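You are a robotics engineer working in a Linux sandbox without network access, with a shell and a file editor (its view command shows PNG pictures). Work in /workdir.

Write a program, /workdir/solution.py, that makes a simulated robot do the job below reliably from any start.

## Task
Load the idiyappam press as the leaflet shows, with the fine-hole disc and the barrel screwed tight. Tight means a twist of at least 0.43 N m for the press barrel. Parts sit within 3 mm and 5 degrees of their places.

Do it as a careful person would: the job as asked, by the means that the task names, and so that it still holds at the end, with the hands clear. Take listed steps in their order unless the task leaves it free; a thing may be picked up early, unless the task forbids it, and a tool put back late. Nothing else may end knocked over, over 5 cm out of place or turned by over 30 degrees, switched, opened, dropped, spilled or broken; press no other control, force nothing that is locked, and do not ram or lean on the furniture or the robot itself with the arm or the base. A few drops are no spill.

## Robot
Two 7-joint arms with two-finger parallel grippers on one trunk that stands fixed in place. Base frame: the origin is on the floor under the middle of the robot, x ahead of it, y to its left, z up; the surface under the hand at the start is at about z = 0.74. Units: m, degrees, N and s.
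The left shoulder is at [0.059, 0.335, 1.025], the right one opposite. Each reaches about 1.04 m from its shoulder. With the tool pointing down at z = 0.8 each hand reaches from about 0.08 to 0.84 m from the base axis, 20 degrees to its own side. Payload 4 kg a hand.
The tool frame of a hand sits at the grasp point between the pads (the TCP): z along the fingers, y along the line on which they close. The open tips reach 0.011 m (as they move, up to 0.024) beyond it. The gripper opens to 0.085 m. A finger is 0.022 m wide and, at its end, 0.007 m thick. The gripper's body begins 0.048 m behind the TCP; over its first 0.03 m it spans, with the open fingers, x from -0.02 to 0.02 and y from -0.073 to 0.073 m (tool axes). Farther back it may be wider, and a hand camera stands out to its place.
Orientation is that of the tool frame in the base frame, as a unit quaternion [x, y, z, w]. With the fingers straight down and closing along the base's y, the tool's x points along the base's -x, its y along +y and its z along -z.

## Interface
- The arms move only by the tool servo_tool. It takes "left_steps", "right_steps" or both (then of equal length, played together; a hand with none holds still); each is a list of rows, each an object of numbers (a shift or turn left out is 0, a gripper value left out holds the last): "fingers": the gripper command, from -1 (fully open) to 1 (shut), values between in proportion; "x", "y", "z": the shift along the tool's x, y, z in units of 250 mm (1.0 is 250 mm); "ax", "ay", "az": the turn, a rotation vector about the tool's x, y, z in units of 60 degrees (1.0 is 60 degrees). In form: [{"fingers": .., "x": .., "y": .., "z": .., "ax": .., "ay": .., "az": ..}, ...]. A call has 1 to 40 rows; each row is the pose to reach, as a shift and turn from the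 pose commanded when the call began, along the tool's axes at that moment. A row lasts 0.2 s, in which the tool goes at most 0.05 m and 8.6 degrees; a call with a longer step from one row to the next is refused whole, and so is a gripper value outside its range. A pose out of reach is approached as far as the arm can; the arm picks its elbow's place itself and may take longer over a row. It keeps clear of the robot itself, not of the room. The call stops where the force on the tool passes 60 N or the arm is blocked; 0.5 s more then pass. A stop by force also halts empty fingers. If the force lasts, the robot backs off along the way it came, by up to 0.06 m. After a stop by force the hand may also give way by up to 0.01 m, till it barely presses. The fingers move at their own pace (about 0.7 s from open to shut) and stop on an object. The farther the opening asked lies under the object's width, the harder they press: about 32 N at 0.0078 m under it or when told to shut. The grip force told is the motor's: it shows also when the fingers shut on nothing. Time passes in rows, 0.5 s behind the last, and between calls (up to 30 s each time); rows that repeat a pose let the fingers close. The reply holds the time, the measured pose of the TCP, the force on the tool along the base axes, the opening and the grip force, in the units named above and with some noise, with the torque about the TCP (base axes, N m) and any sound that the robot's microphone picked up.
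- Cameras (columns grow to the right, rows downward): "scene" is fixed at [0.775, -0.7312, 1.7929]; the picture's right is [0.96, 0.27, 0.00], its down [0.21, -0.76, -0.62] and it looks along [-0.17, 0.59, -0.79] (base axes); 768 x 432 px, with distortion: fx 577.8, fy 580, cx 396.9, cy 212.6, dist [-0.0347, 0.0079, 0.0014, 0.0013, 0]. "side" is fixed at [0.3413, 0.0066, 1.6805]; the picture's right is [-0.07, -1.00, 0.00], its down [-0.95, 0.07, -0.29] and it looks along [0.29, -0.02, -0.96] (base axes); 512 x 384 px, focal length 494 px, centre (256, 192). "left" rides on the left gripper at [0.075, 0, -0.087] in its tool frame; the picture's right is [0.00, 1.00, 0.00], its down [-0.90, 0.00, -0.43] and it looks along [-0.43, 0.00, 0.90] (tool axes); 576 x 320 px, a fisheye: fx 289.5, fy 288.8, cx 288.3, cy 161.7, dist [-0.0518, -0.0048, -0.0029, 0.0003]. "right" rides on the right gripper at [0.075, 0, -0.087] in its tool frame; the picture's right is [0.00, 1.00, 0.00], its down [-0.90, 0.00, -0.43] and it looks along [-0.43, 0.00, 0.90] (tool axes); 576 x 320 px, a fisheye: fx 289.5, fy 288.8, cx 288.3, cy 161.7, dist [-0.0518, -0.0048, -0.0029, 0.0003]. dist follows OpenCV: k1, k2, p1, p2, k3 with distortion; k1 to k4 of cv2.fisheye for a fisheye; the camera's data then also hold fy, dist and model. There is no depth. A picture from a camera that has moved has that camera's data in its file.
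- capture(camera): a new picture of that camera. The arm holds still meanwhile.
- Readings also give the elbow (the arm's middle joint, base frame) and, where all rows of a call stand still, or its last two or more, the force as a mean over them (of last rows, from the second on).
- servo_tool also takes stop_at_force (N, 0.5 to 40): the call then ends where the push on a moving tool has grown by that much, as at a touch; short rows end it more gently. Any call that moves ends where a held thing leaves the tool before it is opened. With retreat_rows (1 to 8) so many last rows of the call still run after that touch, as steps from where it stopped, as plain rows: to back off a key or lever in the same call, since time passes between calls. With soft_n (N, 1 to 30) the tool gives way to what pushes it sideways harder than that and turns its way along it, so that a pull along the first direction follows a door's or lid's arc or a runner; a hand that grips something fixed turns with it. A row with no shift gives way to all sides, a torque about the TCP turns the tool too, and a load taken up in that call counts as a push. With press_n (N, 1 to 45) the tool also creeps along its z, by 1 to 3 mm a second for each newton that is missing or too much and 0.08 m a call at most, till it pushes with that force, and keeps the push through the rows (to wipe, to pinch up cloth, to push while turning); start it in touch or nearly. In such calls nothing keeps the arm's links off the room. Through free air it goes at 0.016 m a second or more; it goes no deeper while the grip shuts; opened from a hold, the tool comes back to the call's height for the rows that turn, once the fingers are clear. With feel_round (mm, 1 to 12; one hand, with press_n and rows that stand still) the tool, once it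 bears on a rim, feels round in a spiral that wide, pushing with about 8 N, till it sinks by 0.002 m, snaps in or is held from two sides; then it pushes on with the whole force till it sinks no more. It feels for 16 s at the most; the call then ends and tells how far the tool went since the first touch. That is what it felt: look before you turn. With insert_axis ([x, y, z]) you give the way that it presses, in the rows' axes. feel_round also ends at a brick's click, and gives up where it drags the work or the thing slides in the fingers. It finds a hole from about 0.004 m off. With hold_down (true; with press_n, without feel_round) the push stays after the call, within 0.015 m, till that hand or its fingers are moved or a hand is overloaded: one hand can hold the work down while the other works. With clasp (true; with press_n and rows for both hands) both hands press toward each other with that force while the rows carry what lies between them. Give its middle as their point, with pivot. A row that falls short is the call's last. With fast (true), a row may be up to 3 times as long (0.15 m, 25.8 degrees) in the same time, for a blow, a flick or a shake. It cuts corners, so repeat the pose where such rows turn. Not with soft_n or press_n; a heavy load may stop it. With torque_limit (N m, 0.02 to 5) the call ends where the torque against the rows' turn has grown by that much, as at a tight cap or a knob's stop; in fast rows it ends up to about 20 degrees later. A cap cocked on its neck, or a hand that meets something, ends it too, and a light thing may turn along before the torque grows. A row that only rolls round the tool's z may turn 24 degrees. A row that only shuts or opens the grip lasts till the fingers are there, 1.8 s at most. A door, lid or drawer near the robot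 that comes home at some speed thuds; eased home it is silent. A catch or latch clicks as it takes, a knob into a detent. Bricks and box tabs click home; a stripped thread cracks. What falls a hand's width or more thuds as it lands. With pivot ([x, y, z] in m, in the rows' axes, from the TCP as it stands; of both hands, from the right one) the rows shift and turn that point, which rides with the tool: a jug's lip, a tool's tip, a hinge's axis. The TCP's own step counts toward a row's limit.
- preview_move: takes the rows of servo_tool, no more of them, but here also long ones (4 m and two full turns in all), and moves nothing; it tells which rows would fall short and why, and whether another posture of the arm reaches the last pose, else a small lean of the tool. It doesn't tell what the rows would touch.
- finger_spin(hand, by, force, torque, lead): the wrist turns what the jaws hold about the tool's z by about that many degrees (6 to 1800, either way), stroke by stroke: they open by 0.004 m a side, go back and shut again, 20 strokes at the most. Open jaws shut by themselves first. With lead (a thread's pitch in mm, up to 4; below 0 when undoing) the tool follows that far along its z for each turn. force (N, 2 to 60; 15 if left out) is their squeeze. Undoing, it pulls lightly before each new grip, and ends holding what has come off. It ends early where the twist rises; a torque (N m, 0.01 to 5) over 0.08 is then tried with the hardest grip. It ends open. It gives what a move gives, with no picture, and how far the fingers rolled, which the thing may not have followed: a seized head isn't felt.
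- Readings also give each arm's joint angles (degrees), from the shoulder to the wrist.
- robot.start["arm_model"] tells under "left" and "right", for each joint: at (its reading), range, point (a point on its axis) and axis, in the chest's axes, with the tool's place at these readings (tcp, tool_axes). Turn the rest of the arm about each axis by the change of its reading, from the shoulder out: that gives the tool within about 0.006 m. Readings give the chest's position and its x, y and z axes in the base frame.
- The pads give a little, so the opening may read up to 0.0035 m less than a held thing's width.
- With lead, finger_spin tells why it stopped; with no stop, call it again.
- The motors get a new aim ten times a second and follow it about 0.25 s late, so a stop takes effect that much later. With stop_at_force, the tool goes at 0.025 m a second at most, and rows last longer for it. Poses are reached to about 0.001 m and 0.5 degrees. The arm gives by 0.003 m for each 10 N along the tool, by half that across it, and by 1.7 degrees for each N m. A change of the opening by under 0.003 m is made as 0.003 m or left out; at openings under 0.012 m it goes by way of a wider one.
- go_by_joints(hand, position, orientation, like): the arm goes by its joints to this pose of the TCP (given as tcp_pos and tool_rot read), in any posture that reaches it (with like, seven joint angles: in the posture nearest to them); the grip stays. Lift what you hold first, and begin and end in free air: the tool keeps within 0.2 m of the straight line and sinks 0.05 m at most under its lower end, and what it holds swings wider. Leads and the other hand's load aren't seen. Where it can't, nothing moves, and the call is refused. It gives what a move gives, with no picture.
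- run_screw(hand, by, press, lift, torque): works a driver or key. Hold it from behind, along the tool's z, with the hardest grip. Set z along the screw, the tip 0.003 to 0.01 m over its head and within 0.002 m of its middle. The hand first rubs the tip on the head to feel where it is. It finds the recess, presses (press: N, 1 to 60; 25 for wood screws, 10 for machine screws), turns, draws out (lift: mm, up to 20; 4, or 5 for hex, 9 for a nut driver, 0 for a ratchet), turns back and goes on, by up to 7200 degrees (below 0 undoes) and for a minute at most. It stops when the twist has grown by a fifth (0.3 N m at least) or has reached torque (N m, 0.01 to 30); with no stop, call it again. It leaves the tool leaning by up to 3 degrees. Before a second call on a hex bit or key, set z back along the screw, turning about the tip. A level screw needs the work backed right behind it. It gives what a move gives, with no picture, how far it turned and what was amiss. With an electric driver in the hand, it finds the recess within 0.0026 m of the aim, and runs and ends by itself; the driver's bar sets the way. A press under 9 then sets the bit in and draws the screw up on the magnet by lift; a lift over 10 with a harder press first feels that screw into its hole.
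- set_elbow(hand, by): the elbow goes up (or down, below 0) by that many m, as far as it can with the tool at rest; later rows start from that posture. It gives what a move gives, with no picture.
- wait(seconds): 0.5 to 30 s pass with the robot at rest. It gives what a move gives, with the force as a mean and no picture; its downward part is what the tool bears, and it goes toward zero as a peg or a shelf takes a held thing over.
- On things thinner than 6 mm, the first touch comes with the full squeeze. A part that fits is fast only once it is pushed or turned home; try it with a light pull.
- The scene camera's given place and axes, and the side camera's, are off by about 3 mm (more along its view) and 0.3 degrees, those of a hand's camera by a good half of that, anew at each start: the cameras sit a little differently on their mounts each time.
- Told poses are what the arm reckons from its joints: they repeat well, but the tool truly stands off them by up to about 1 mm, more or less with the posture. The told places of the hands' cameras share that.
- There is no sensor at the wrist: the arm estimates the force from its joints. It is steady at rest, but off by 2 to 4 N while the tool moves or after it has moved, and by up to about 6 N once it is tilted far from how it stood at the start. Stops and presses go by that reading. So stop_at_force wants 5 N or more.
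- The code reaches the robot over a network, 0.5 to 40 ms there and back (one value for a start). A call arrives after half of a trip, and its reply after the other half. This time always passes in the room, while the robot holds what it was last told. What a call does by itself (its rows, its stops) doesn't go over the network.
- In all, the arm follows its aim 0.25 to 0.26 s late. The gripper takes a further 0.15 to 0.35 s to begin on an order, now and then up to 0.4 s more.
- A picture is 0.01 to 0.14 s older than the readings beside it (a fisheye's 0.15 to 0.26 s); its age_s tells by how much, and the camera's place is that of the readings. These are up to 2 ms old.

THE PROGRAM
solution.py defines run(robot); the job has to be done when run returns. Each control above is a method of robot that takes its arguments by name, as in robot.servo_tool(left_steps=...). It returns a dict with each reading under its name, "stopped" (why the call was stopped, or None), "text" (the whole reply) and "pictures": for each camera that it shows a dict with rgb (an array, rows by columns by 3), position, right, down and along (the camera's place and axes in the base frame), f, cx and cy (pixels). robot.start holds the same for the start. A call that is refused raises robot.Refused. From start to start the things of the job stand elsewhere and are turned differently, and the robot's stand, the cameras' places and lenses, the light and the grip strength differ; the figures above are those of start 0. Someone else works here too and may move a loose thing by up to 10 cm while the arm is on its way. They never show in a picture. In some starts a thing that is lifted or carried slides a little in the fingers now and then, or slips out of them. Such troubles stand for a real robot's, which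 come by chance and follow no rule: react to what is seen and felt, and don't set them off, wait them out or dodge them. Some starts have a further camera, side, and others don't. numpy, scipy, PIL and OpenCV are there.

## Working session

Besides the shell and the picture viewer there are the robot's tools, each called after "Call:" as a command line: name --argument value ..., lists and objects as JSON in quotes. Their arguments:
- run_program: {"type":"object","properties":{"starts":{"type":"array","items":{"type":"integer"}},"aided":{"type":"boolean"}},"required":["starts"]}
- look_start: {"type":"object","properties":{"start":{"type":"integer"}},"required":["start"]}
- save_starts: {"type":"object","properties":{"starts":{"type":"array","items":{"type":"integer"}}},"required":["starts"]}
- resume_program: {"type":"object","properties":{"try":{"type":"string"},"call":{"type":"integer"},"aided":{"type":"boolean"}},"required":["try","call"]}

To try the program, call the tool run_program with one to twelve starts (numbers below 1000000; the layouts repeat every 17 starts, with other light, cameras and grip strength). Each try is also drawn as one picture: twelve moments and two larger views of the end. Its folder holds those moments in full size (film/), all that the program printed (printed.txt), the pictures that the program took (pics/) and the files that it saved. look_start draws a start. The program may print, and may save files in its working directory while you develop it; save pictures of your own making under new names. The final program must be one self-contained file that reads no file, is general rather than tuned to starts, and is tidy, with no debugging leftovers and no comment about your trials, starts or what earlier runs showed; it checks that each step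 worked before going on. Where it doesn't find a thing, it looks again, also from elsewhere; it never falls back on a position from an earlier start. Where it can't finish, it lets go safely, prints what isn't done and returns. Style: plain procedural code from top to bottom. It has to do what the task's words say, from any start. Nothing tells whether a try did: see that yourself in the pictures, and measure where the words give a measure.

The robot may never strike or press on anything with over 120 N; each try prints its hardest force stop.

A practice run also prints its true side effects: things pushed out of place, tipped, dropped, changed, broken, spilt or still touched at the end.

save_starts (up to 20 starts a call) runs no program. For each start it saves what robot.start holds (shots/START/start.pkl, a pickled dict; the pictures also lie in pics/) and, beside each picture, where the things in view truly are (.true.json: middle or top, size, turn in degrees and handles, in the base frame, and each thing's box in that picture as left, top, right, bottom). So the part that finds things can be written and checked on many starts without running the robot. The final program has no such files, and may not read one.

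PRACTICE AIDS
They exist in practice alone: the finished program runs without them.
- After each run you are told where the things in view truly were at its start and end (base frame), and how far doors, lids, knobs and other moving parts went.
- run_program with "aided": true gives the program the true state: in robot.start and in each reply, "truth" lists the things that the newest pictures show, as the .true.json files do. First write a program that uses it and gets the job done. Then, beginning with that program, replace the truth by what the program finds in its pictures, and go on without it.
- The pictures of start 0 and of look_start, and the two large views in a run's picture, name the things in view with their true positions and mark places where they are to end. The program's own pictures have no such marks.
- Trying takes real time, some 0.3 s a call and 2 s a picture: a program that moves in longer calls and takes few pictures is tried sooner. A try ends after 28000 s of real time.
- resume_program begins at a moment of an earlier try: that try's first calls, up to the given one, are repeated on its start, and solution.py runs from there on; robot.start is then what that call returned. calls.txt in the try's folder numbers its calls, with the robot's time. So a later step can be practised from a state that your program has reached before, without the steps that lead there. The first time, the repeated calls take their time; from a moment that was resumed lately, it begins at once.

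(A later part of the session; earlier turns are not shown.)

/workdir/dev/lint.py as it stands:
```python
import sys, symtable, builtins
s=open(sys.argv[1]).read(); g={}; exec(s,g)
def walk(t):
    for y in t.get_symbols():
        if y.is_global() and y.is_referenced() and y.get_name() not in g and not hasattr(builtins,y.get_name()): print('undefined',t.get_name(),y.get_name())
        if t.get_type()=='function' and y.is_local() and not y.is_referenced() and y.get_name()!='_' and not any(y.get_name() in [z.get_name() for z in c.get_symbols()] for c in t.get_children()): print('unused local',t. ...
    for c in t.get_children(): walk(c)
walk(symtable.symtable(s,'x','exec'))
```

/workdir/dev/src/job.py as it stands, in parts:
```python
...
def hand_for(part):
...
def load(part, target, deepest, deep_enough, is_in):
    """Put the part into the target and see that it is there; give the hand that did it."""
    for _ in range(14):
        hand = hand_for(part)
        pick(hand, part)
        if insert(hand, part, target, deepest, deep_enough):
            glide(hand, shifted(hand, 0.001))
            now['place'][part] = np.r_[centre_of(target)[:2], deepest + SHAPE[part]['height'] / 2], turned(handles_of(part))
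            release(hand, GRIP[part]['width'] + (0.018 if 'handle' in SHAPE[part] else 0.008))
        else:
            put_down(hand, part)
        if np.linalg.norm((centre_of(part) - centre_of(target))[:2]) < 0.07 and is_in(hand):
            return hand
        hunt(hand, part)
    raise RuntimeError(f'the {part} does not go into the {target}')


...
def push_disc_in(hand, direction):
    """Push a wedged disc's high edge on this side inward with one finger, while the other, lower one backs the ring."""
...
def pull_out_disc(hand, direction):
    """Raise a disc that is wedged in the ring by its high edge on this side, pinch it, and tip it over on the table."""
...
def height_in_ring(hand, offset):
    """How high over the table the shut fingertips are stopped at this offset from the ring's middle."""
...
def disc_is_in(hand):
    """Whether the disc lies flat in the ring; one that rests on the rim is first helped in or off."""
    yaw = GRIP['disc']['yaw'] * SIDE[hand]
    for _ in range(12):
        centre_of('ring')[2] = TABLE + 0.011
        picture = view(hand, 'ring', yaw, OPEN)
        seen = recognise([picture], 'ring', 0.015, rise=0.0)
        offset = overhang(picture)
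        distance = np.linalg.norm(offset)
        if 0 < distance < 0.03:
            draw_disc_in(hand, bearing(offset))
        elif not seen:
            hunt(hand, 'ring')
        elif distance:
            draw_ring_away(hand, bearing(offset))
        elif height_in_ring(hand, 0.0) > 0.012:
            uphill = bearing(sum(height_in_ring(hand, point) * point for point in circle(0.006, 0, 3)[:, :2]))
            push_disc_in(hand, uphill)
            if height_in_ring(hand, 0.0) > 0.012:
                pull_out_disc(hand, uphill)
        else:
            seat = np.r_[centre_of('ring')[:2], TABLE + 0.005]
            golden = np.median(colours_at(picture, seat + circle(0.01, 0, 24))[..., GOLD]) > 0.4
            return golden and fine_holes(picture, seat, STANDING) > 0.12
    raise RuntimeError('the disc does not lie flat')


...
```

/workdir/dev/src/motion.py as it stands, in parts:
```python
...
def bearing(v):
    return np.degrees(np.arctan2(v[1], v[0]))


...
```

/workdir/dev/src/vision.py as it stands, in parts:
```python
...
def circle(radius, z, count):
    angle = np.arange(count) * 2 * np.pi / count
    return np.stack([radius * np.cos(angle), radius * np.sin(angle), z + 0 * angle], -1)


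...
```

```bash
cd /workdir/dev/src; cat motion.py vision.py
```

```text
"""Load the idiyappam press: ring, fine-hole disc, barrel screwed tight, dough, plunger in line with the handles.

The parts are found by fitting their outlines in the hand cameras' pictures.
A pose is (x, y, z, yaw, lean toward x, lean toward y) of the TCP, in m and degrees; all angles 0 means fingers down.
A part's place is its middle and its axes, z along its length and x along its handles.
"""
import cv2
import numpy as np
from scipy.spatial.transform import Rotation

# What the program knows at the moment: the last reply, the hands' aims, the parts' places and what is held.
now = {}


# ---------------------------------------------------------------- moving the hands

DOWN = np.diag([-1.0, 1.0, -1.0])
SHOULDER = {'left': np.array([0.059, 0.335, 1.025]), 'right': np.array([0.059, -0.335, 1.025])}
SIDE = {'left': 1, 'right': -1}
WRIST_TO_TCP = 0.3095
REACH = 0.722
OPEN = 0.085


def heading(degrees):
    return np.array([np.cos(np.radians(degrees)), np.sin(np.radians(degrees))])


def bearing(v):
    return np.degrees(np.arctan2(v[1], v[0]))


def nearest(angle, wanted, period=360.0):
    """The angle, give or take whole periods, that lies nearest to the wanted one."""
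    return wanted + (angle - wanted + period / 2) % period - period / 2


def pose_of(xy, z, yaw, lean=(0.0, 0.0)):
    return np.array([xy[0], xy[1], z, yaw, lean[0], lean[1]], float)


def axes_of(pose):
    lean = Rotation.from_rotvec([pose[5], -pose[4], 0.0], degrees=True)
    return (lean * Rotation.from_euler('z', pose[3], degrees=True)).as_matrix() @ DOWN


def reading(hand, name):
    return np.array(now['reply'][hand + '_' + name], float)


def measured(hand):
    """The hand's pose as the readings have it."""
    axes = Rotation.from_quat(reading(hand, 'tool_rot')).as_matrix()
    out = axes[:2, 2]
    lean = np.degrees(np.arctan2(np.linalg.norm(out), -axes[2, 2])) * out / (np.linalg.norm(out) + 1e-12)
    flat = axes_of(pose_of((0, 0), 0, 0, lean)) @ DOWN
    yaw = bearing((flat.T @ axes @ DOWN)[:2, 0])
    place = reading(hand, 'tcp_pos')
    return pose_of(place, place[2], nearest(yaw, now['aim'][hand][3]), lean)


def tip_length(gap):
    """How far the fingertips reach beyond the TCP at this opening."""
    return np.sqrt(0.057 ** 2 - (gap / 2 - 0.0055) ** 2) - 0.0324


def in_reach(hand, pose, point=(0.0, 0.0, 0.0)):
    """The pose that brings this point of the tool to the given one, leaning outward just as far as the arm needs."""
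    pose = pose.copy()
    out = pose[:2] - SHOULDER[hand][:2]
    for _ in range(70):
        if np.linalg.norm(pose[:3] - axes_of(pose) @ np.add(point, [0, 0, WRIST_TO_TCP]) - SHOULDER[hand]) < REACH:
            break
        pose[4:] += 0.5 * out / np.linalg.norm(out)
    pose[:3] -= axes_of(pose) @ point
    return pose


def play(hand, poses, gap=None, **options):
    """Play the poses as the rows of one call; tell whether it ran to its end."""
    start = now['aim'][hand]
    back = axes_of(start).T
    rows = []
    for pose in poses:
        if np.allclose(pose[4:], start[4:]):
            turn = np.array([0.0, 0.0, start[3] - pose[3]])
        else:
            turn = Rotation.from_matrix(back @ axes_of(pose)).as_rotvec(degrees=True)
        values = np.r_[back @ (pose[:3] - start[:3]) / 0.25, turn / 60]
        rows.append(dict(zip(('x', 'y', 'z', 'ax', 'ay', 'az'), values.tolist())))
        if gap is not None:
            rows[-1]['fingers'] = float(np.clip(1 - 2 * gap / OPEN, -1, 1))
    now['reply'] = now['robot'].servo_tool(**{hand + '_steps': rows}, **options)
    now['aim'][hand] = poses[-1].copy()
    if now['reply']['stopped']:
        now['aim'][hand] = measured(hand)
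    return not now['reply']['stopped']


def glide(hand, goal, speed=0.2, gap=None, spin=40.0, **options):
    """Go to the goal in a straight line; tell whether nothing stopped the hand."""
    start = now['aim'][hand].copy()
    change = goal - start
    if not np.allclose(change[[0, 1, 2, 4, 5]], 0):
        spin = min(spin, 40.0)
    seconds = max(np.linalg.norm(change[:3]) / speed, (abs(change[3]) + np.linalg.norm(change[4:])) / spin)
    count = max(1, int(np.ceil(seconds / 0.2)))
    poses = [start + change * (i + 1) / count for i in range(count)] + [goal]
    most = 40 if np.allclose(change[4:], 0) else 20
    for first in range(0, len(poses), most):
        if not play(hand, poses[first:first + most], gap, **options):
            return False
    return True


def move(hand, goal, speed=0.2, gap=None, **options):
    """Glide to the goal and correct until the readings agree; tell whether the hand is there."""
    for _ in range(3):
        if not glide(hand, goal, speed, gap, **options):
            return False
        actual = measured(hand)
        if np.linalg.norm((actual - goal)[:3]) < 0.0016 and np.abs(actual - goal)[3:].max() < 1.2:
            return True
        now['aim'][hand] = actual
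    return np.linalg.norm((actual - goal)[:3]) < 0.004


def shifted(hand, dz=0.0, dyaw=0.0):
    return now['aim'][hand] + [0, 0, dz, dyaw, 0, 0]


def fingers(hand, gap):
    """Ask for this opening; give the one reached."""
    play(hand, [now['aim'][hand]] * 3, gap)
    return float(reading(hand, 'finger_gap'))


def tuck_elbow(hand):
    """Bring the elbow back up where turning the wrist has swung it out."""
    out = now['aim'][hand][:2] - SHOULDER[hand][:2]
    if (reading(hand, 'elbow') - SHOULDER[hand])[:2] @ heading(bearing(out) + 90 * SIDE[hand]) > 0.08:
        now['reply'] = now['robot'].set_elbow(hand=hand, by=0.3)


def take_posture(hand, pose, like=(-13, 31, -49, 82, 23, 79, 143)):
    """Go to the pose by the joints; where the arm finds no way there, aim a little higher."""
    for rise in np.linspace(0, 0.035, 8):
        try:
            now['reply'] = now['robot'].go_by_joints(
                hand=hand, position=(pose[:3] + [0, 0, rise]).tolist(), like=list(like),
                orientation=Rotation.from_matrix(axes_of(pose)).as_quat().tolist())
        except now['robot'].Refused:
            continue
        now['aim'][hand] = pose.copy()
        now['aim'][hand] = measured(hand)
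        return
    raise RuntimeError(f'the {hand} arm finds no way to its posture')


# ---------------------------------------------------------------- outlines in pictures

TABLE = 0.74
UP = np.array([0.0, 0.0, 1.0])
# Radii and heights about each part's middle; the press is the barrel with the ring on its foot.
SHAPE = {
    'ring': dict(height=0.022, top=(0.0283, 0.0108), side=0.0284, foot=(0.0283, -0.0096), bore=0.0254),
    'disc': dict(height=0.002, top=(0.0246, 0.001), side=0.0245, foot=(0.0242, -0.001)),
    'barrel': dict(height=0.095, top=(0.0256, 0.0475), side=0.025, foot=(0.0252, -0.045), bore=0.0225, handle=0.034, tip=0.0738),
    'dough': dict(height=0.052, top=(0.0178, 0.024), side=0.0182, foot=(0.0178, -0.022)),
    'plunger': dict(height=0.102, top=(0.0214, 0.051), side=0.0207, foot=(0.0205, -0.0503), handle=0.0399, tip=0.0715),
}
SHAPE['press'] = dict(SHAPE['barrel'], foot=(0.0283, -0.054))
HIDDEN, SHARP, FAINT = 0, 1, 2
GOLD, WHITE, LIGHT, CLEAR = 0, 1, 2, 3


def unit(v):
    return v / (np.linalg.norm(v, axis=-1, keepdims=True) + 1e-12)


def turned(yaw):
    return Rotation.from_rotvec(np.multiply.outer(yaw, UP), degrees=True).as_matrix()


def circle(radius, z, count):
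    angle = np.arange(count) * 2 * np.pi / count
    return np.stack([radius * np.cos(angle), radius * np.sin(angle), z + 0 * angle], -1)


def project(picture, points):
    """The column and row at which the fisheye shows these points."""
    x, y, z = np.moveaxis((points - picture['position']) @ picture['axes'], -1, 0)
    radius = np.hypot(x, y) + 1e-12
    angle = np.arctan2(radius, z)
    scale = angle * np.polyval(np.r_[picture['dist'][::-1], 1.0], angle ** 2) / radius
    return picture['f'] * x * scale + picture['cx'] - 0.5, picture['fy'] * y * scale + picture['cy'] - 0.5


def colours_at(picture, points):
    u, v = (w.reshape(-1, w.shape[-1]).astype(np.float32) for w in project(picture, points))
    rows = [cv2.remap(picture['colours'], u[i:i + 30000], v[i:i + 30000], cv2.INTER_LINEAR,
                      borderMode=cv2.BORDER_REPLICATE) for i in range(0, len(u), 30000)]
    return np.concatenate(rows).reshape(points.shape[:-1] + (4,))


def prepare(picture, table_colour, tool, gap):
    """Add to the picture how golden, white and light each pixel is beside the table, and whether it is clear of the fingers."""
    log = np.log(cv2.GaussianBlur(picture['rgb'] * (128 / table_colour), (0, 0), 0.7) + 15)
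    red, green, blue = np.moveaxis(log, -1, 0)
    clear = np.zeros(red.shape, np.uint8)
    cv2.circle(clear, (int(picture['cx']), int(picture['cy'])), 280, 1, -1)
    clear[:2] = clear[-2:] = 0
    tip = tip_length(gap)
    for side in (-1, 1):
        for x, y, z in (((-0.011, 0.011), (0.0, 0.009), (-0.05, 0.0)), ((-0.018, 0.018), (0.002, 0.04), (-0.09, -0.047))):
            box = np.array([[a, side * (gap / 2 + b), tip + c] for a in x for b in y for c in z])
            corners = np.stack(project(picture, tool[:3] + box @ axes_of(tool).T), -1)
            cv2.fillConvexPoly(clear, cv2.convexHull(corners.round().astype(np.int32)), 0)
    white = 2 * (red + blue) - 4 * green - 2 * np.maximum(np.abs(red - blue) - 0.2, 0)
    glare = np.clip((cv2.GaussianBlur(picture['rgb'][..., :2].min(-1).astype(float), (0, 0), 0.7) - 225) / 20, 0, 1)
    gold = red - blue + glare * np.maximum(0.7 - red + blue, 0)
    picture['colours'] = np.dstack([gold, np.maximum(1.6 * white, -0.7), log.mean(-1), clear]).astype(np.float32)
    return picture


def end_edge(radius, z, side, eye, count=48):
    """The rim of a cylinder's end, as points, tangents, outward directions and the kind of edge that the eye sees."""
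    radial = circle(1.0, 0.0, count)
    faces_seen = (eye @ radial.T > radius) * 1 + (side * (eye[..., 2:] - z) > 0)
    return [radius * radial + z * UP, np.cross(UP, radial), radial + side * UP, faces_seen]


def side_edges(radius, low, high, eye, count, kind):
    """The two lines at which a cylinder's side passes out of the eye's sight."""
    distance = np.hypot(eye[..., :1], eye[..., 1:2])
    spread = np.arccos(np.minimum(1, radius / distance)) * np.repeat([-1, 1], count)
    angle = np.arctan2(eye[..., 1:2], eye[..., :1]) + spread
    radial = np.stack([np.cos(angle), np.sin(angle), 0 * angle], -1)
    heights = np.tile(np.linspace(low, high, count + 2)[1:-1], 2)
    return [radius * radial + heights[:, None] * UP, UP, radial, np.where(spread != 0, kind, HIDDEN)]


def outline(part, centre, axes, eye, handles=True):
    """The part's edges as the eye sees them: points, directions across them, kinds and distances."""
    shape = SHAPE[part]
    local_eye = np.einsum('...j,...jk->...k', eye - centre, axes)
    mirror = 'handle' in shape
    top, foot = end_edge(*shape['top'], 1, local_eye), end_edge(*shape['foot'], -1, local_eye)
    if mirror:
        top[3] = np.minimum(top[3], SHARP)
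    if part == 'plunger':
        foot[3] = np.where(foot[3], FAINT, HIDDEN)
    edges = [top, foot, side_edges(shape['side'], shape['foot'][1], shape['top'][1], local_eye,
                                   int(shape['height'] / 0.0061), FAINT if mirror else SHARP)]
    if 'bore' in shape:
        edges.append(end_edge(shape['bore'], shape['top'][1], 1, local_eye)[:3] + [np.full(48, FAINT)])
    if mirror and handles:
        for side in (-1, 1):
            frame, root = np.array([[0.0, side, 0], [0, 0, 1], [side, 0, 0]]), shape['handle'] * UP
            handle_eye = (local_eye - root) @ frame.T
            for points, tangent, outward, kind in (side_edges(0.0059, 0.04, 0.069, handle_eye, 10, SHARP),
                                                   end_edge(0.004, shape['tip'], 1, handle_eye, 20)):
                edges.append([points @ frame + root, tangent @ frame, outward @ frame, kind * (kind == SHARP)])
    sizes = [local_eye.shape[:-1] + edge[3].shape[-1:] for edge in edges]
    points, tangent, outward = (np.concatenate([np.broadcast_to(edge[i], size + (3,)) for edge, size in zip(edges, sizes)], -2)
                                @ np.swapaxes(axes, -1, -2) for i in range(3))
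    kind = np.concatenate([np.broadcast_to(edge[3], size) for edge, size in zip(edges, sizes)], -1)
    points = points + centre[..., None, :]
    across = unit(np.cross(tangent, points - eye))
    across *= np.sign(np.sum(across * outward, -1, keepdims=True))
    return points, across, kind, np.linalg.norm(points - eye, axis=-1)


def tint(part):
    return WHITE if part == 'dough' else GOLD


def match(pictures, part, centres, axes, handles=True):
    """How well the part's outline at each of these places agrees with the pictures, 1 at best."""
    total, seen = 0.0, 0.0
    for picture in pictures:
        points, across, kind, distance = outline(part, centres, axes, picture['position'], handles)
        step = across * np.maximum(2.2 * distance / picture['f'], 0.0025 if part == 'dough' else 0.001)[..., None]
        inside, outside = colours_at(picture, points - step), colours_at(picture, points + step)
        share = (kind == SHARP) * (outside[..., CLEAR] > 0.5) / np.sum(kind == SHARP, -1, keepdims=True)
        contrast = np.clip((inside - outside)[..., tint(part)] / 0.4, -0.5, 1)
        total = total + np.sum(share * contrast, -1) * face_fits(picture, part, centres, axes)
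        seen = seen + np.sum(share, -1)
    return total / np.maximum(seen, min(1.5, 0.7 * len(pictures)))


def face_fits(picture, part, centres, axes):
    """Tell the barrel's dark mouth from the plunger's bright top."""
    if 'handle' not in SHAPE[part] or np.min(axes[..., 2, 2]) < 0.7:
        return 1.0
    radius, z = SHAPE[part]['top']
    middle, rim = (np.median(colours_at(picture, centres[..., None, :] + circle(r, z, 12) @ np.swapaxes(axes, -1, -2))[..., LIGHT], -1)
                   for r in (0.4 * radius, 0.94 * radius))
    hollow = np.clip((rim - middle - 0.1) / 0.3, 0, 1)
    return 1 - 0.4 * (hollow if part == 'plunger' else 1 - hollow)


def fine_holes(picture, centre, axes):
    """How strongly small dark dots show all round the face of a disc."""
    points = np.array([circle(radius, 0.001, 120) for radius in np.linspace(0.008, 0.017, 19)])
    values = colours_at(picture, centre + points @ axes.T)
    dots = cv2.morphologyEx(values[..., LIGHT].copy(), cv2.MORPH_BLACKHAT, np.ones((9, 13), np.uint8)) * values[..., CLEAR]
    distance = np.linalg.norm(centre - picture['position'])
    return np.sort(dots.reshape(19, 8, 15).max((0, 2)))[2] * (distance / 0.2) ** 2


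def search(pictures, part, stances, around, reach, step=0.003):
    """Likely places of the part within reach of a point, the best first."""
    offsets = np.stack(np.meshgrid(*[np.arange(-reach, reach, step)] * 2), -1).reshape(-1, 2)
    places = around[:2] + offsets[np.linalg.norm(offsets, axis=1) < reach]
    places = places[(places[:, 0] > 0.3) & (places[:, 0] < 0.88)]
    radius, top = SHAPE[part]['top']
    spins = turned(np.arange(0, 180, 3) if 'handle' in SHAPE[part] else np.zeros(1))
    found = []
    for z, axes in stances:
        grid = np.c_[places, np.full(len(places), z)]
        rim = grid[:, None] + circle(0.9 * radius, top - 0.001, 12) @ axes.T
        likely = np.zeros(len(grid), bool)
        for picture in pictures:
            values = colours_at(picture, rim)
            likely |= np.sum((values[..., tint(part)] > 0.3) & (values[..., CLEAR] > 0.5), 1) >= 7
        grid = grid[likely]
        score = match(pictures, part, grid, axes, handles=False) if len(grid) else np.zeros(1)
        for _ in range(6):
            if score.max() < 0.3:
                break
            centre = grid[score.argmax()]
            score[np.linalg.norm(grid - centre, axis=1) < 0.012] = 0
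            level = np.array([way for way in axes @ spins if abs(way[2, 0]) < 0.5])
            scores = match(pictures, part, np.tile(centre, (len(level), 1)), level)
            found.append((scores.max(), centre, level[scores.argmax()]))
    return sorted(found, key=lambda item: -item[0])


def slack(shift, turn=(0, 0, 0), frame=np.eye(3)):
    """How far a fit may shift (m) and turn (degrees) a part along and about the axes of the frame."""
    return np.kron(np.eye(2), frame) * np.r_[shift, turn]


def fit(pictures, part, centre, axes, freedom, widths=(5, 4, 3, 2, 1.5, 1.2, 1.2)):
    """Shift and turn the part until its outline lies on the edges in the pictures."""
    offsets = np.arange(-12, 12.1, 0.5)
    places = (offsets[1:] + offsets[:-1]) / 2
    start_centre, start_axes, amounts = centre, axes, np.zeros(6)
    for width in np.maximum(widths, 4 if part == 'dough' else 0):
        stiffness, pull = np.eye(6), -amounts
        for picture in pictures:
            points, across, kind, distance = outline(part, centre, axes, picture['position'])
            pixel = distance[:, None] / picture['f']
            values = colours_at(picture, points[:, None] + (across * pixel)[:, None] * offsets[:, None])
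            steps = 2 * (values[:, :-1] - values[:, 1:])
            colour = np.where(kind[:, None] == SHARP, np.maximum(steps[..., tint(part)], 0), 0.5 * steps[..., tint(part)])
            near = (colour ** 2 + 0.5 * steps[..., LIGHT] ** 2) * np.exp(-0.5 * (places / width) ** 2)
            found = near @ places / (near.sum(1) + 1e-9)
            weight = near.max(1) / (near.max(1) + 0.08 ** 2) / (1 + (2 * found / width) ** 2)
            weight *= np.choose(kind, [0, 1, 0.5]) * values[:, len(offsets) // 2, CLEAR]
            lever = np.hstack([across, np.radians(np.cross(points - centre, across))]) / pixel @ freedom
            stiffness = stiffness + (lever.T * weight) @ lever
            pull = pull + (lever.T * weight) @ found
        amounts = amounts + np.linalg.solve(stiffness, pull)
        centre = start_centre + freedom[:3] @ amounts
        axes = Rotation.from_rotvec(freedom[3:] @ amounts, degrees=True).as_matrix() @ start_axes
    return centre, axes
```

```bash
cd /workdir/dev/src; cat hooks2.py exp_drop.py; cat ../build.sh; diff job_064.py job.py | head -50
```

```text
# ---------------------------------------------------------------- development hooks
import pickle, sys, traceback
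np.set_printoptions(suppress=True, linewidth=250, precision=4)
DATA, TRUTH, FULL, LOUD = [], {}, [], []
NAMES = {'press ring': 'ring', 'fine-hole disc': 'disc', 'press barrel': 'barrel', 'dough roll': 'dough', 'press plunger': 'plunger'}
_play, _look, _run, _print = play, look, run, print
def _log(loud, *a):
    FULL.append(' '.join(map(str, a)))
    if loud: _print(*a)
def print(*a): _log(True, *a)
def _truth(r):
    out = {NAMES.get(t['name'], t['name']): t for t in r.get('truth') or []}
    TRUTH.update(out); return out
def _stack(n=2):
    f = sys._getframe(n); out = []
    while f and f.f_code.co_name not in ('job', 'run'):
        if f.f_code.co_name not in ('glide', 'move', '<genexpr>', 'g'): out.append(f.f_code.co_name)
        f = f.f_back
    return '<'.join(out[:4])
def play(hand, poses, gap=None, **options):
    ok = _play(hand, poses, gap, **options)
    r = now['reply']; _truth(r); m = measured(hand)
    snd = [l for l in r['text'].split('\n') if l and not l.startswith(('clock', 'left_', 'right_', 'chest', 'left joints', 'right joints', 'stopped', 'hardest press', 'stops so far'))]
    if snd or (r['stopped'] and 'as was asked' not in r['stopped']):
        LOUD.append(1)
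        if len(LOUD) < 7: _print('!%.0f' % r['clock'], hand[0], _stack(), (r['stopped'] or '')[:70], str(snd)[:90])
    _log(False, '  %6.1f' % r['clock'], hand[0].upper(), _stack(), poses[-1][:3], np.round(poses[-1][3:], 1), 'err', np.round((m - poses[-1])[:3] * 1000, 1), np.round((m - poses[-1])[3:], 1),
          'gap', r[hand + '_finger_gap'], r[hand + '_grip_force'], 'F', r[hand + '_contact_force'], 'Mz', r[hand + '_moment'][2], 'E', np.round(r[hand + '_elbow'], 2), np.round(r[hand + '_joint angles']).astype(int), options or '', ('STOP ' + r['stopped'][:110]) if r['stopped'] else '', snd or '')
    return ok
class _Robot:
    def __init__(self, robot): self.robot = robot; self.calls = 0
    def __getattr__(self, name):
        a = getattr(self.robot, name)
        if not callable(a) or name == 'Refused': return a
        def g(**kw):
            r = a(**kw); self.calls += 1; self.last = _truth(r); return r
        return g
def look(hand):
    pic = _look(hand)
    d = {k: v for k, v in pic.items() if k not in ('rgb', 'colours')}
    d['png'] = cv2.imencode('.png', np.ascontiguousarray(pic['rgb'][:, :, ::-1]))[1]
    d.update(truth=now['robot'].last, all_truth=dict(TRUTH), hand=hand, tag=_stack(), pose=measured(hand), gap=float(reading(hand, 'finger_gap')), clock=now['reply']['clock'],
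             T=now['table colour'][hand], mount=now['mount'][hand], grip=now.get('grip'), call=now['robot'].calls, state=pickle.dumps({k: v for k, v in now.items() if k not in ('robot', 'reply', 'pictures')}))
    DATA.append(d); _log(False, 'PIC', len(DATA) - 1, 'call', now['robot'].calls, d['tag'])
    return pic
def _err(part, centre, axes, hand=None):
    t = TRUTH.get('barrel' if part == 'press' else part)
    tilt = np.degrees(np.arccos(min(1, axes[2, 2])))
    if not t: return '%s yaw %.1f tilt %.1f' % (centre, bearing(axes[:2, 0]), tilt)
    h = SHAPE[part]['height'] / 2
    return '%s err %s foot err %s yaw err %.1f tilt %.1f/%s' % (centre, np.round((centre - t['centre']) * 1000, 1), np.round((centre - axes[:, 2] * h - t['centre'])[:2] * 1000, 1), nearest(bearing(axes[:2, 0]) - t['yaw'], 0, 180) * ('handle' in SHAPE[part]), tilt, t['tilt'])
_still_held, _recognise, _lower, _calibrate, _let_go = still_held, recognise, lower, calibrate, let_go_of_barrel
def still_held(hand, part):
    ok = _still_held(hand, part)
    if now['held']:
        c, a = now['place'][part]
        _log(not ok, 'HELD', len(DATA) - 1, part, ok, _err(part, c, a), 'm %.2f' % match(now['pictures'], part, c, a), 'off', np.round(now['held'][0] * 1000, 1))
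    else:
        _log(True, 'LOST', len(DATA) - 1, part, 'gap', reading(hand, 'finger_gap'), {k: TRUTH.get(part, {}).get(k) for k in ('centre', 'tilt')})
    return ok
def recognise(pictures, part, reach, *a, **k):
    ok = _recognise(pictures, part, reach, *a, **k)
    c, ax = now['place'][part]
    _log(False, 'SEEN' if ok else 'UNSEEN', len(DATA) - 1, part, reach, _err(part, c, ax), 'm %.2f' % match(pictures, part, c, ax), _stack())
    return ok
def lower(hand, part, *a, **k):
    z = _lower(hand, part, *a, **k); _log(False, 'LOWERED', part, round(z, 4)); return z
def calibrate(hand, *a):
    _calibrate(hand, *a); _log(False, 'CALIBRATE', hand, now['mount'][hand] * 1000, _err('ring', *now['place']['ring']))
_tighten = tighten
def tighten(*a):
    t = _tighten(*a); _log(True, 'TWIST', np.round(t, 2)); return t
_stands_in, _dough_is_in, _turn_tight = stands_in, dough_is_in, turn_tight
def stands_in(hand, part, target, z):
    ok = _stands_in(hand, part, target, z); _log(not ok, 'STANDS', part, ok, _err(part, *now['place'][part])); return ok
def dough_is_in(hand):
    ok = _dough_is_in(hand); _log(not ok, 'DOUGHIN', len(DATA) - 1, ok); return ok
def _loud(f):
    def g(*a, **k):
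        _log(True, '%6.1f' % now['reply']['clock'], 'call', now['robot'].calls, f.__name__, *[x for x in a if isinstance(x, str)], 'from', _stack())
        return f(*a, **k)
    return g
hunt, put_down = _loud(hunt), _loud(put_down)
for _n in ('stand_up', 'pinch_up_disc'):
    if _n in globals(): globals()[_n] = _loud(globals()[_n])
def run(robot):
    _truth(robot.start)
    try:
        (globals().get('experiment') or _run)(_Robot(robot))
    except Exception as e:
        _log(True, traceback.format_exc()[-900:])
    _log(True, 'END %.0f s, %d calls, %d pictures' % (now['reply']['clock'], now['robot'].calls, len(DATA)))
    open('full.txt', 'w').write('\n'.join(FULL) + '\n')
    pickle.dump(DATA, open('data.pkl', 'wb'))

def resume_state(robot, hands):
    now.update(robot=robot, reply=robot.start, place={}, spares=[], plain=[], misses=0, held=None, mount={hand: np.zeros(3) for hand in SIDE})
    now['table colour'] = {}
    for hand, yaw in hands.items():
        now['aim'][hand] = pose_of((0, 0), 0, yaw)
        now['aim'][hand] = measured(hand)
def resume(robot, run, pic):
    now.update(pickle.loads(pickle.load(open('/workdir/runs/%s/data.pkl' % run, 'rb'))[pic]['state']))
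    now.update(robot=robot, reply=robot.start, pictures=[])
def truth_now(*parts):
    now['robot'].capture(camera='scene')
    return [(p, TRUTH[p]['centre'], TRUTH[p]['yaw'], TRUTH[p]['tilt']) for p in parts if p in TRUTH]

import os
RNG = np.random.default_rng(int.from_bytes(os.urandom(4), 'little'))
PLAN = {'disc': [RNG.uniform(0.012, 0.016), RNG.uniform(0.008, 0.01)]}
LAST = 4
_move = move
def move(hand, goal, speed=0.2, gap=None, **options):
    f = sys._getframe(1)
    if f.f_code.co_name == 'bring_over' and PLAN.get(f.f_locals['part']):
        part = f.f_locals['part']; d = PLAN[part].pop(0)
        way = heading(f.f_locals['yaw'] + RNG.uniform(-70, 70))
        _move(hand, goal + np.r_[d * way, 0, 0, 0, 0], speed)
        fingers(hand, GRIP[part]['width'] + 0.006)
        fingers(hand, GRIP[part]['width'] + 0.006)
        _log(True, 'DROPPED', part, 'at %.0f mm' % (d * 1000), truth_now(part)[0][1:])
        return False
    return _move(hand, goal, speed, gap, **options)
_overhang = overhang
def overhang(picture):
    o = _overhang(picture); _log(True, 'OVERHANG', len(DATA) - 1, np.round(o * 1000), 'd', np.round(1000 * np.subtract(TRUTH['disc']['centre'], TRUTH['ring']['centre'])), 'tilt', TRUTH['disc']['tilt'], 'ring err', np.round(1000 * (centre_of('ring') - TRUTH['ring']['centre']))); return o
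STEPS = STEPS[:LAST]

_pull = pull_out_disc
def pull_out_disc(hand, direction):
    true = bearing(np.subtract(TRUTH['disc']['centre'], TRUTH['ring']['centre']))
    _pull(hand, direction); _log(True, 'PULLED %.0f true %.0f' % (direction, true))
put_down = put_down.__closure__[0].cell_contents; pinch_up_disc = pinch_up_disc.__closure__[0].cell_contents

_push = push_disc_in
def push_disc_in(hand, direction):
    _push(hand, direction); _log(True, 'PUSHED %.0f' % direction, truth_now('disc', 'ring'))
#!/bin/bash
cd /workdir/dev/src; cat motion.py vision.py job.py hooks2.py $@ > /workdir/solution.py; python -m pyflakes /workdir/solution.py 2>/dev/null | head; python -c "exec(open('/workdir/solution.py').read())"
640c640
<         if np.linalg.norm((centre_of(part) - centre_of(target))[:2]) < 0.04 and is_in(hand):
---
>         if np.linalg.norm((centre_of(part) - centre_of(target))[:2]) < 0.07 and is_in(hand):
645a646,715
> def overhang(picture):
>     """The offset from the ring's middle of a disc that juts out over its rim."""
>     grid = np.array([circle(radius, TABLE + 0.022, 72) for radius in np.arange(0.033, 0.075, 0.002)])
>     values = colours_at(picture, grid + np.r_[centre_of('ring')[:2], 0])
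>     gold = (values[..., GOLD] > 0.4) & (values[..., CLEAR] > 0.5)
>     if gold[0].sum() < 5:
>         return np.zeros(2)
>     points = grid[np.cumprod(gold, 0) > 0][:, :2]
>     way = unit(points.mean(0))
>     return way * (np.max(points @ way) - 0.023)
> 
> 
> def draw_disc_in(hand, direction):
>     """Lay a fingertip on a disc that lies on this side of the ring's rim, and draw it inward."""
>     ring, yaw, gap = centre_of('ring'), nearest(direction + 90, 120 * SIDE[hand], 180), 0.047
>     travel(hand, pose_of(ring, TABLE + 0.04 + tip_length(gap), yaw), gap)
>     touch_down(hand, pose_of(ring, TABLE + 0.018 + tip_length(gap), yaw), 0.008)
>     glide(hand, now['aim'][hand] - np.r_[0.008 * heading(direction), 0.0005, 0, 0, 0], 0.01)
>     move(hand, shifted(hand, 0.02), 0.03)
> 
> 
> def draw_ring_away(hand, direction):
>     """Slide the ring from under a disc that leans on this side of it."""
>     pose = pose_of(centre_of('ring'), TABLE + 0.0235, nearest(direction, 120 * SIDE[hand], 180))
>     travel(hand, pose_of(pose, pose[2] + 0.04, pose[3]), OPEN)
>     if close_on(hand, 'ring', pose):
>         move(hand, pose + np.r_[-0.025 * heading(direction), 0.001, 0, 0, 0], 0.03)
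>         centre_of('ring')[:2] = now['aim'][hand][:2]
>     release(hand, OPEN)
> 
> 
> def push_disc_in(hand, direction):
>     """Push a wedged disc's high edge on this side inward with one finger, while the other, lower one backs the ring."""
>     way, yaw = heading(direction), nearest(direction + 90, 120 * SIDE[hand], 180)
>     pose = in_reach(hand, pose_of(centre_of('ring')[:2] - 0.001 * way, TABLE + 0.02, yaw, 7 * way), (0, 0, tip_length(0.054)))
>     travel(hand, pose + [0, 0, 0.02, 0, 0, 0], 0.068)
>     if move(hand, pose, 0.02, stop_at_force=8):
>         fingers(hand, 0.047)
>     release(hand, 0.068, 0.02)
> 
> 
> def pull_out_disc(hand, direction):
>     """Raise a disc that is wedged in the ring by its high edge on this side, pinch it, and tip it over on the table."""
>     ring, gap, aside = centre_of('ring')[:2], 0.03, np.array([0.0, SIDE[hand]])
>     yaw = nearest(direction + 90, 120 * SIDE[hand], 180)
```

```bash
cd /workdir/dev/src; cp job.py job_068.py; python - <<'EOF'
import re
s=open('job.py').read()
a=s.index('def push_disc_in'); b=s.index('def pull_out_disc')
s=s[:a]+s[b:]
old='''            uphill = bearing(sum(height_in_ring(hand, point) * point for point in circle(0.006, 0, 3)[:, :2]))
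            push_disc_in(hand, uphill)
            if height_in_ring(hand, 0.0) > 0.012:
                pull_out_disc(hand, uphill)
'''
new='''            pull_out_disc(hand, bearing(sum(height_in_ring(hand, point) * point for point in circle(0.006, 0, 3)[:, :2])))
'''
assert old in s
s=s.replace(old,new)
s=s.replace("    for _ in range(14):\n        hand = hand_for(part)","    for _ in range(20):\n        hand = hand_for(part)")
open('job.py','w').write(s)
EOF
cat motion.py vision.py job.py > /workdir/solution.py; cd /workdir; python dev/lint.py solution.py; cp solution.py dev/final_069.py; cp dev/src/job.py dev/src/job_069.py; sed -n 305,335p dev/src/job.py; wc solution.py
```

```text
unused local colours_at v
unused local genexpr .0
unused local prepare tip
unused local prepare side
unused local prepare y
unused local prepare z
unused local genexpr .0
unused local genexpr i
unused local genexpr .0
unused local genexpr .0
unused local stances shape
unused local genexpr .0
unused local genexpr .0
unused local bare_places radius
unused local bare_places patch
unused local genexpr .0
unused local obstacles left_out
unused local genexpr .0
unused local grasp_pose middle
unused local genexpr .0
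unused local genexpr .0
unused local genexpr .0
unused local still_held give
unused local route size
unused local genexpr .0
unused local genexpr .0
unused local genexpr .0
unused local pull_out_disc yaw
unused local genexpr .0
unused local stands_in hand
unused local stands_in across
unused local genexpr .0

SWING_YAW = {'left': 50, 'right': -80}


def set_dough_gap(hand):
    """Set the fingers a little under the dough's width, so that they slide on to it without squeezing.

    They stop on a coarse grid of openings, which shifts when they go by way of a narrow one.
    """
    wanted = GRIP['dough']['width']
    for between in (0.044,) + (0.0, 0.003, 0.006) * 4:
        fingers(hand, between)
        fingers(hand, 0.044)
        gap = fingers(hand, wanted)
        if abs(gap - wanted) < 0.00042 and abs(fingers(hand, gap + 0.001) - gap) < 0.0003:
            return True
    return False


def slide_on_dough(hand, pose):
    """Go down over the dough in short steps as long as it gives way easily; tell whether that got deep enough."""
    start = now['aim'][hand].copy()
    if not (move(hand, shifted(hand, 0.012)) and set_dough_gap(hand) and move(hand, start, 0.05)):
        return False
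    forces = []
    for step in np.linspace(start, pose, 17)[1:]:
        glide(hand, step, 0.008)
        forces.append(reading(hand, 'contact_force')[2])
        if forces[-1] - np.mean(forces[:3]) > 5.2:
            break
    return measured(hand)[2] - tip_length(GRIP['dough']['width']) < centre_of('dough')[2] + 0.002
 1319  7457 60951 solution.py
```

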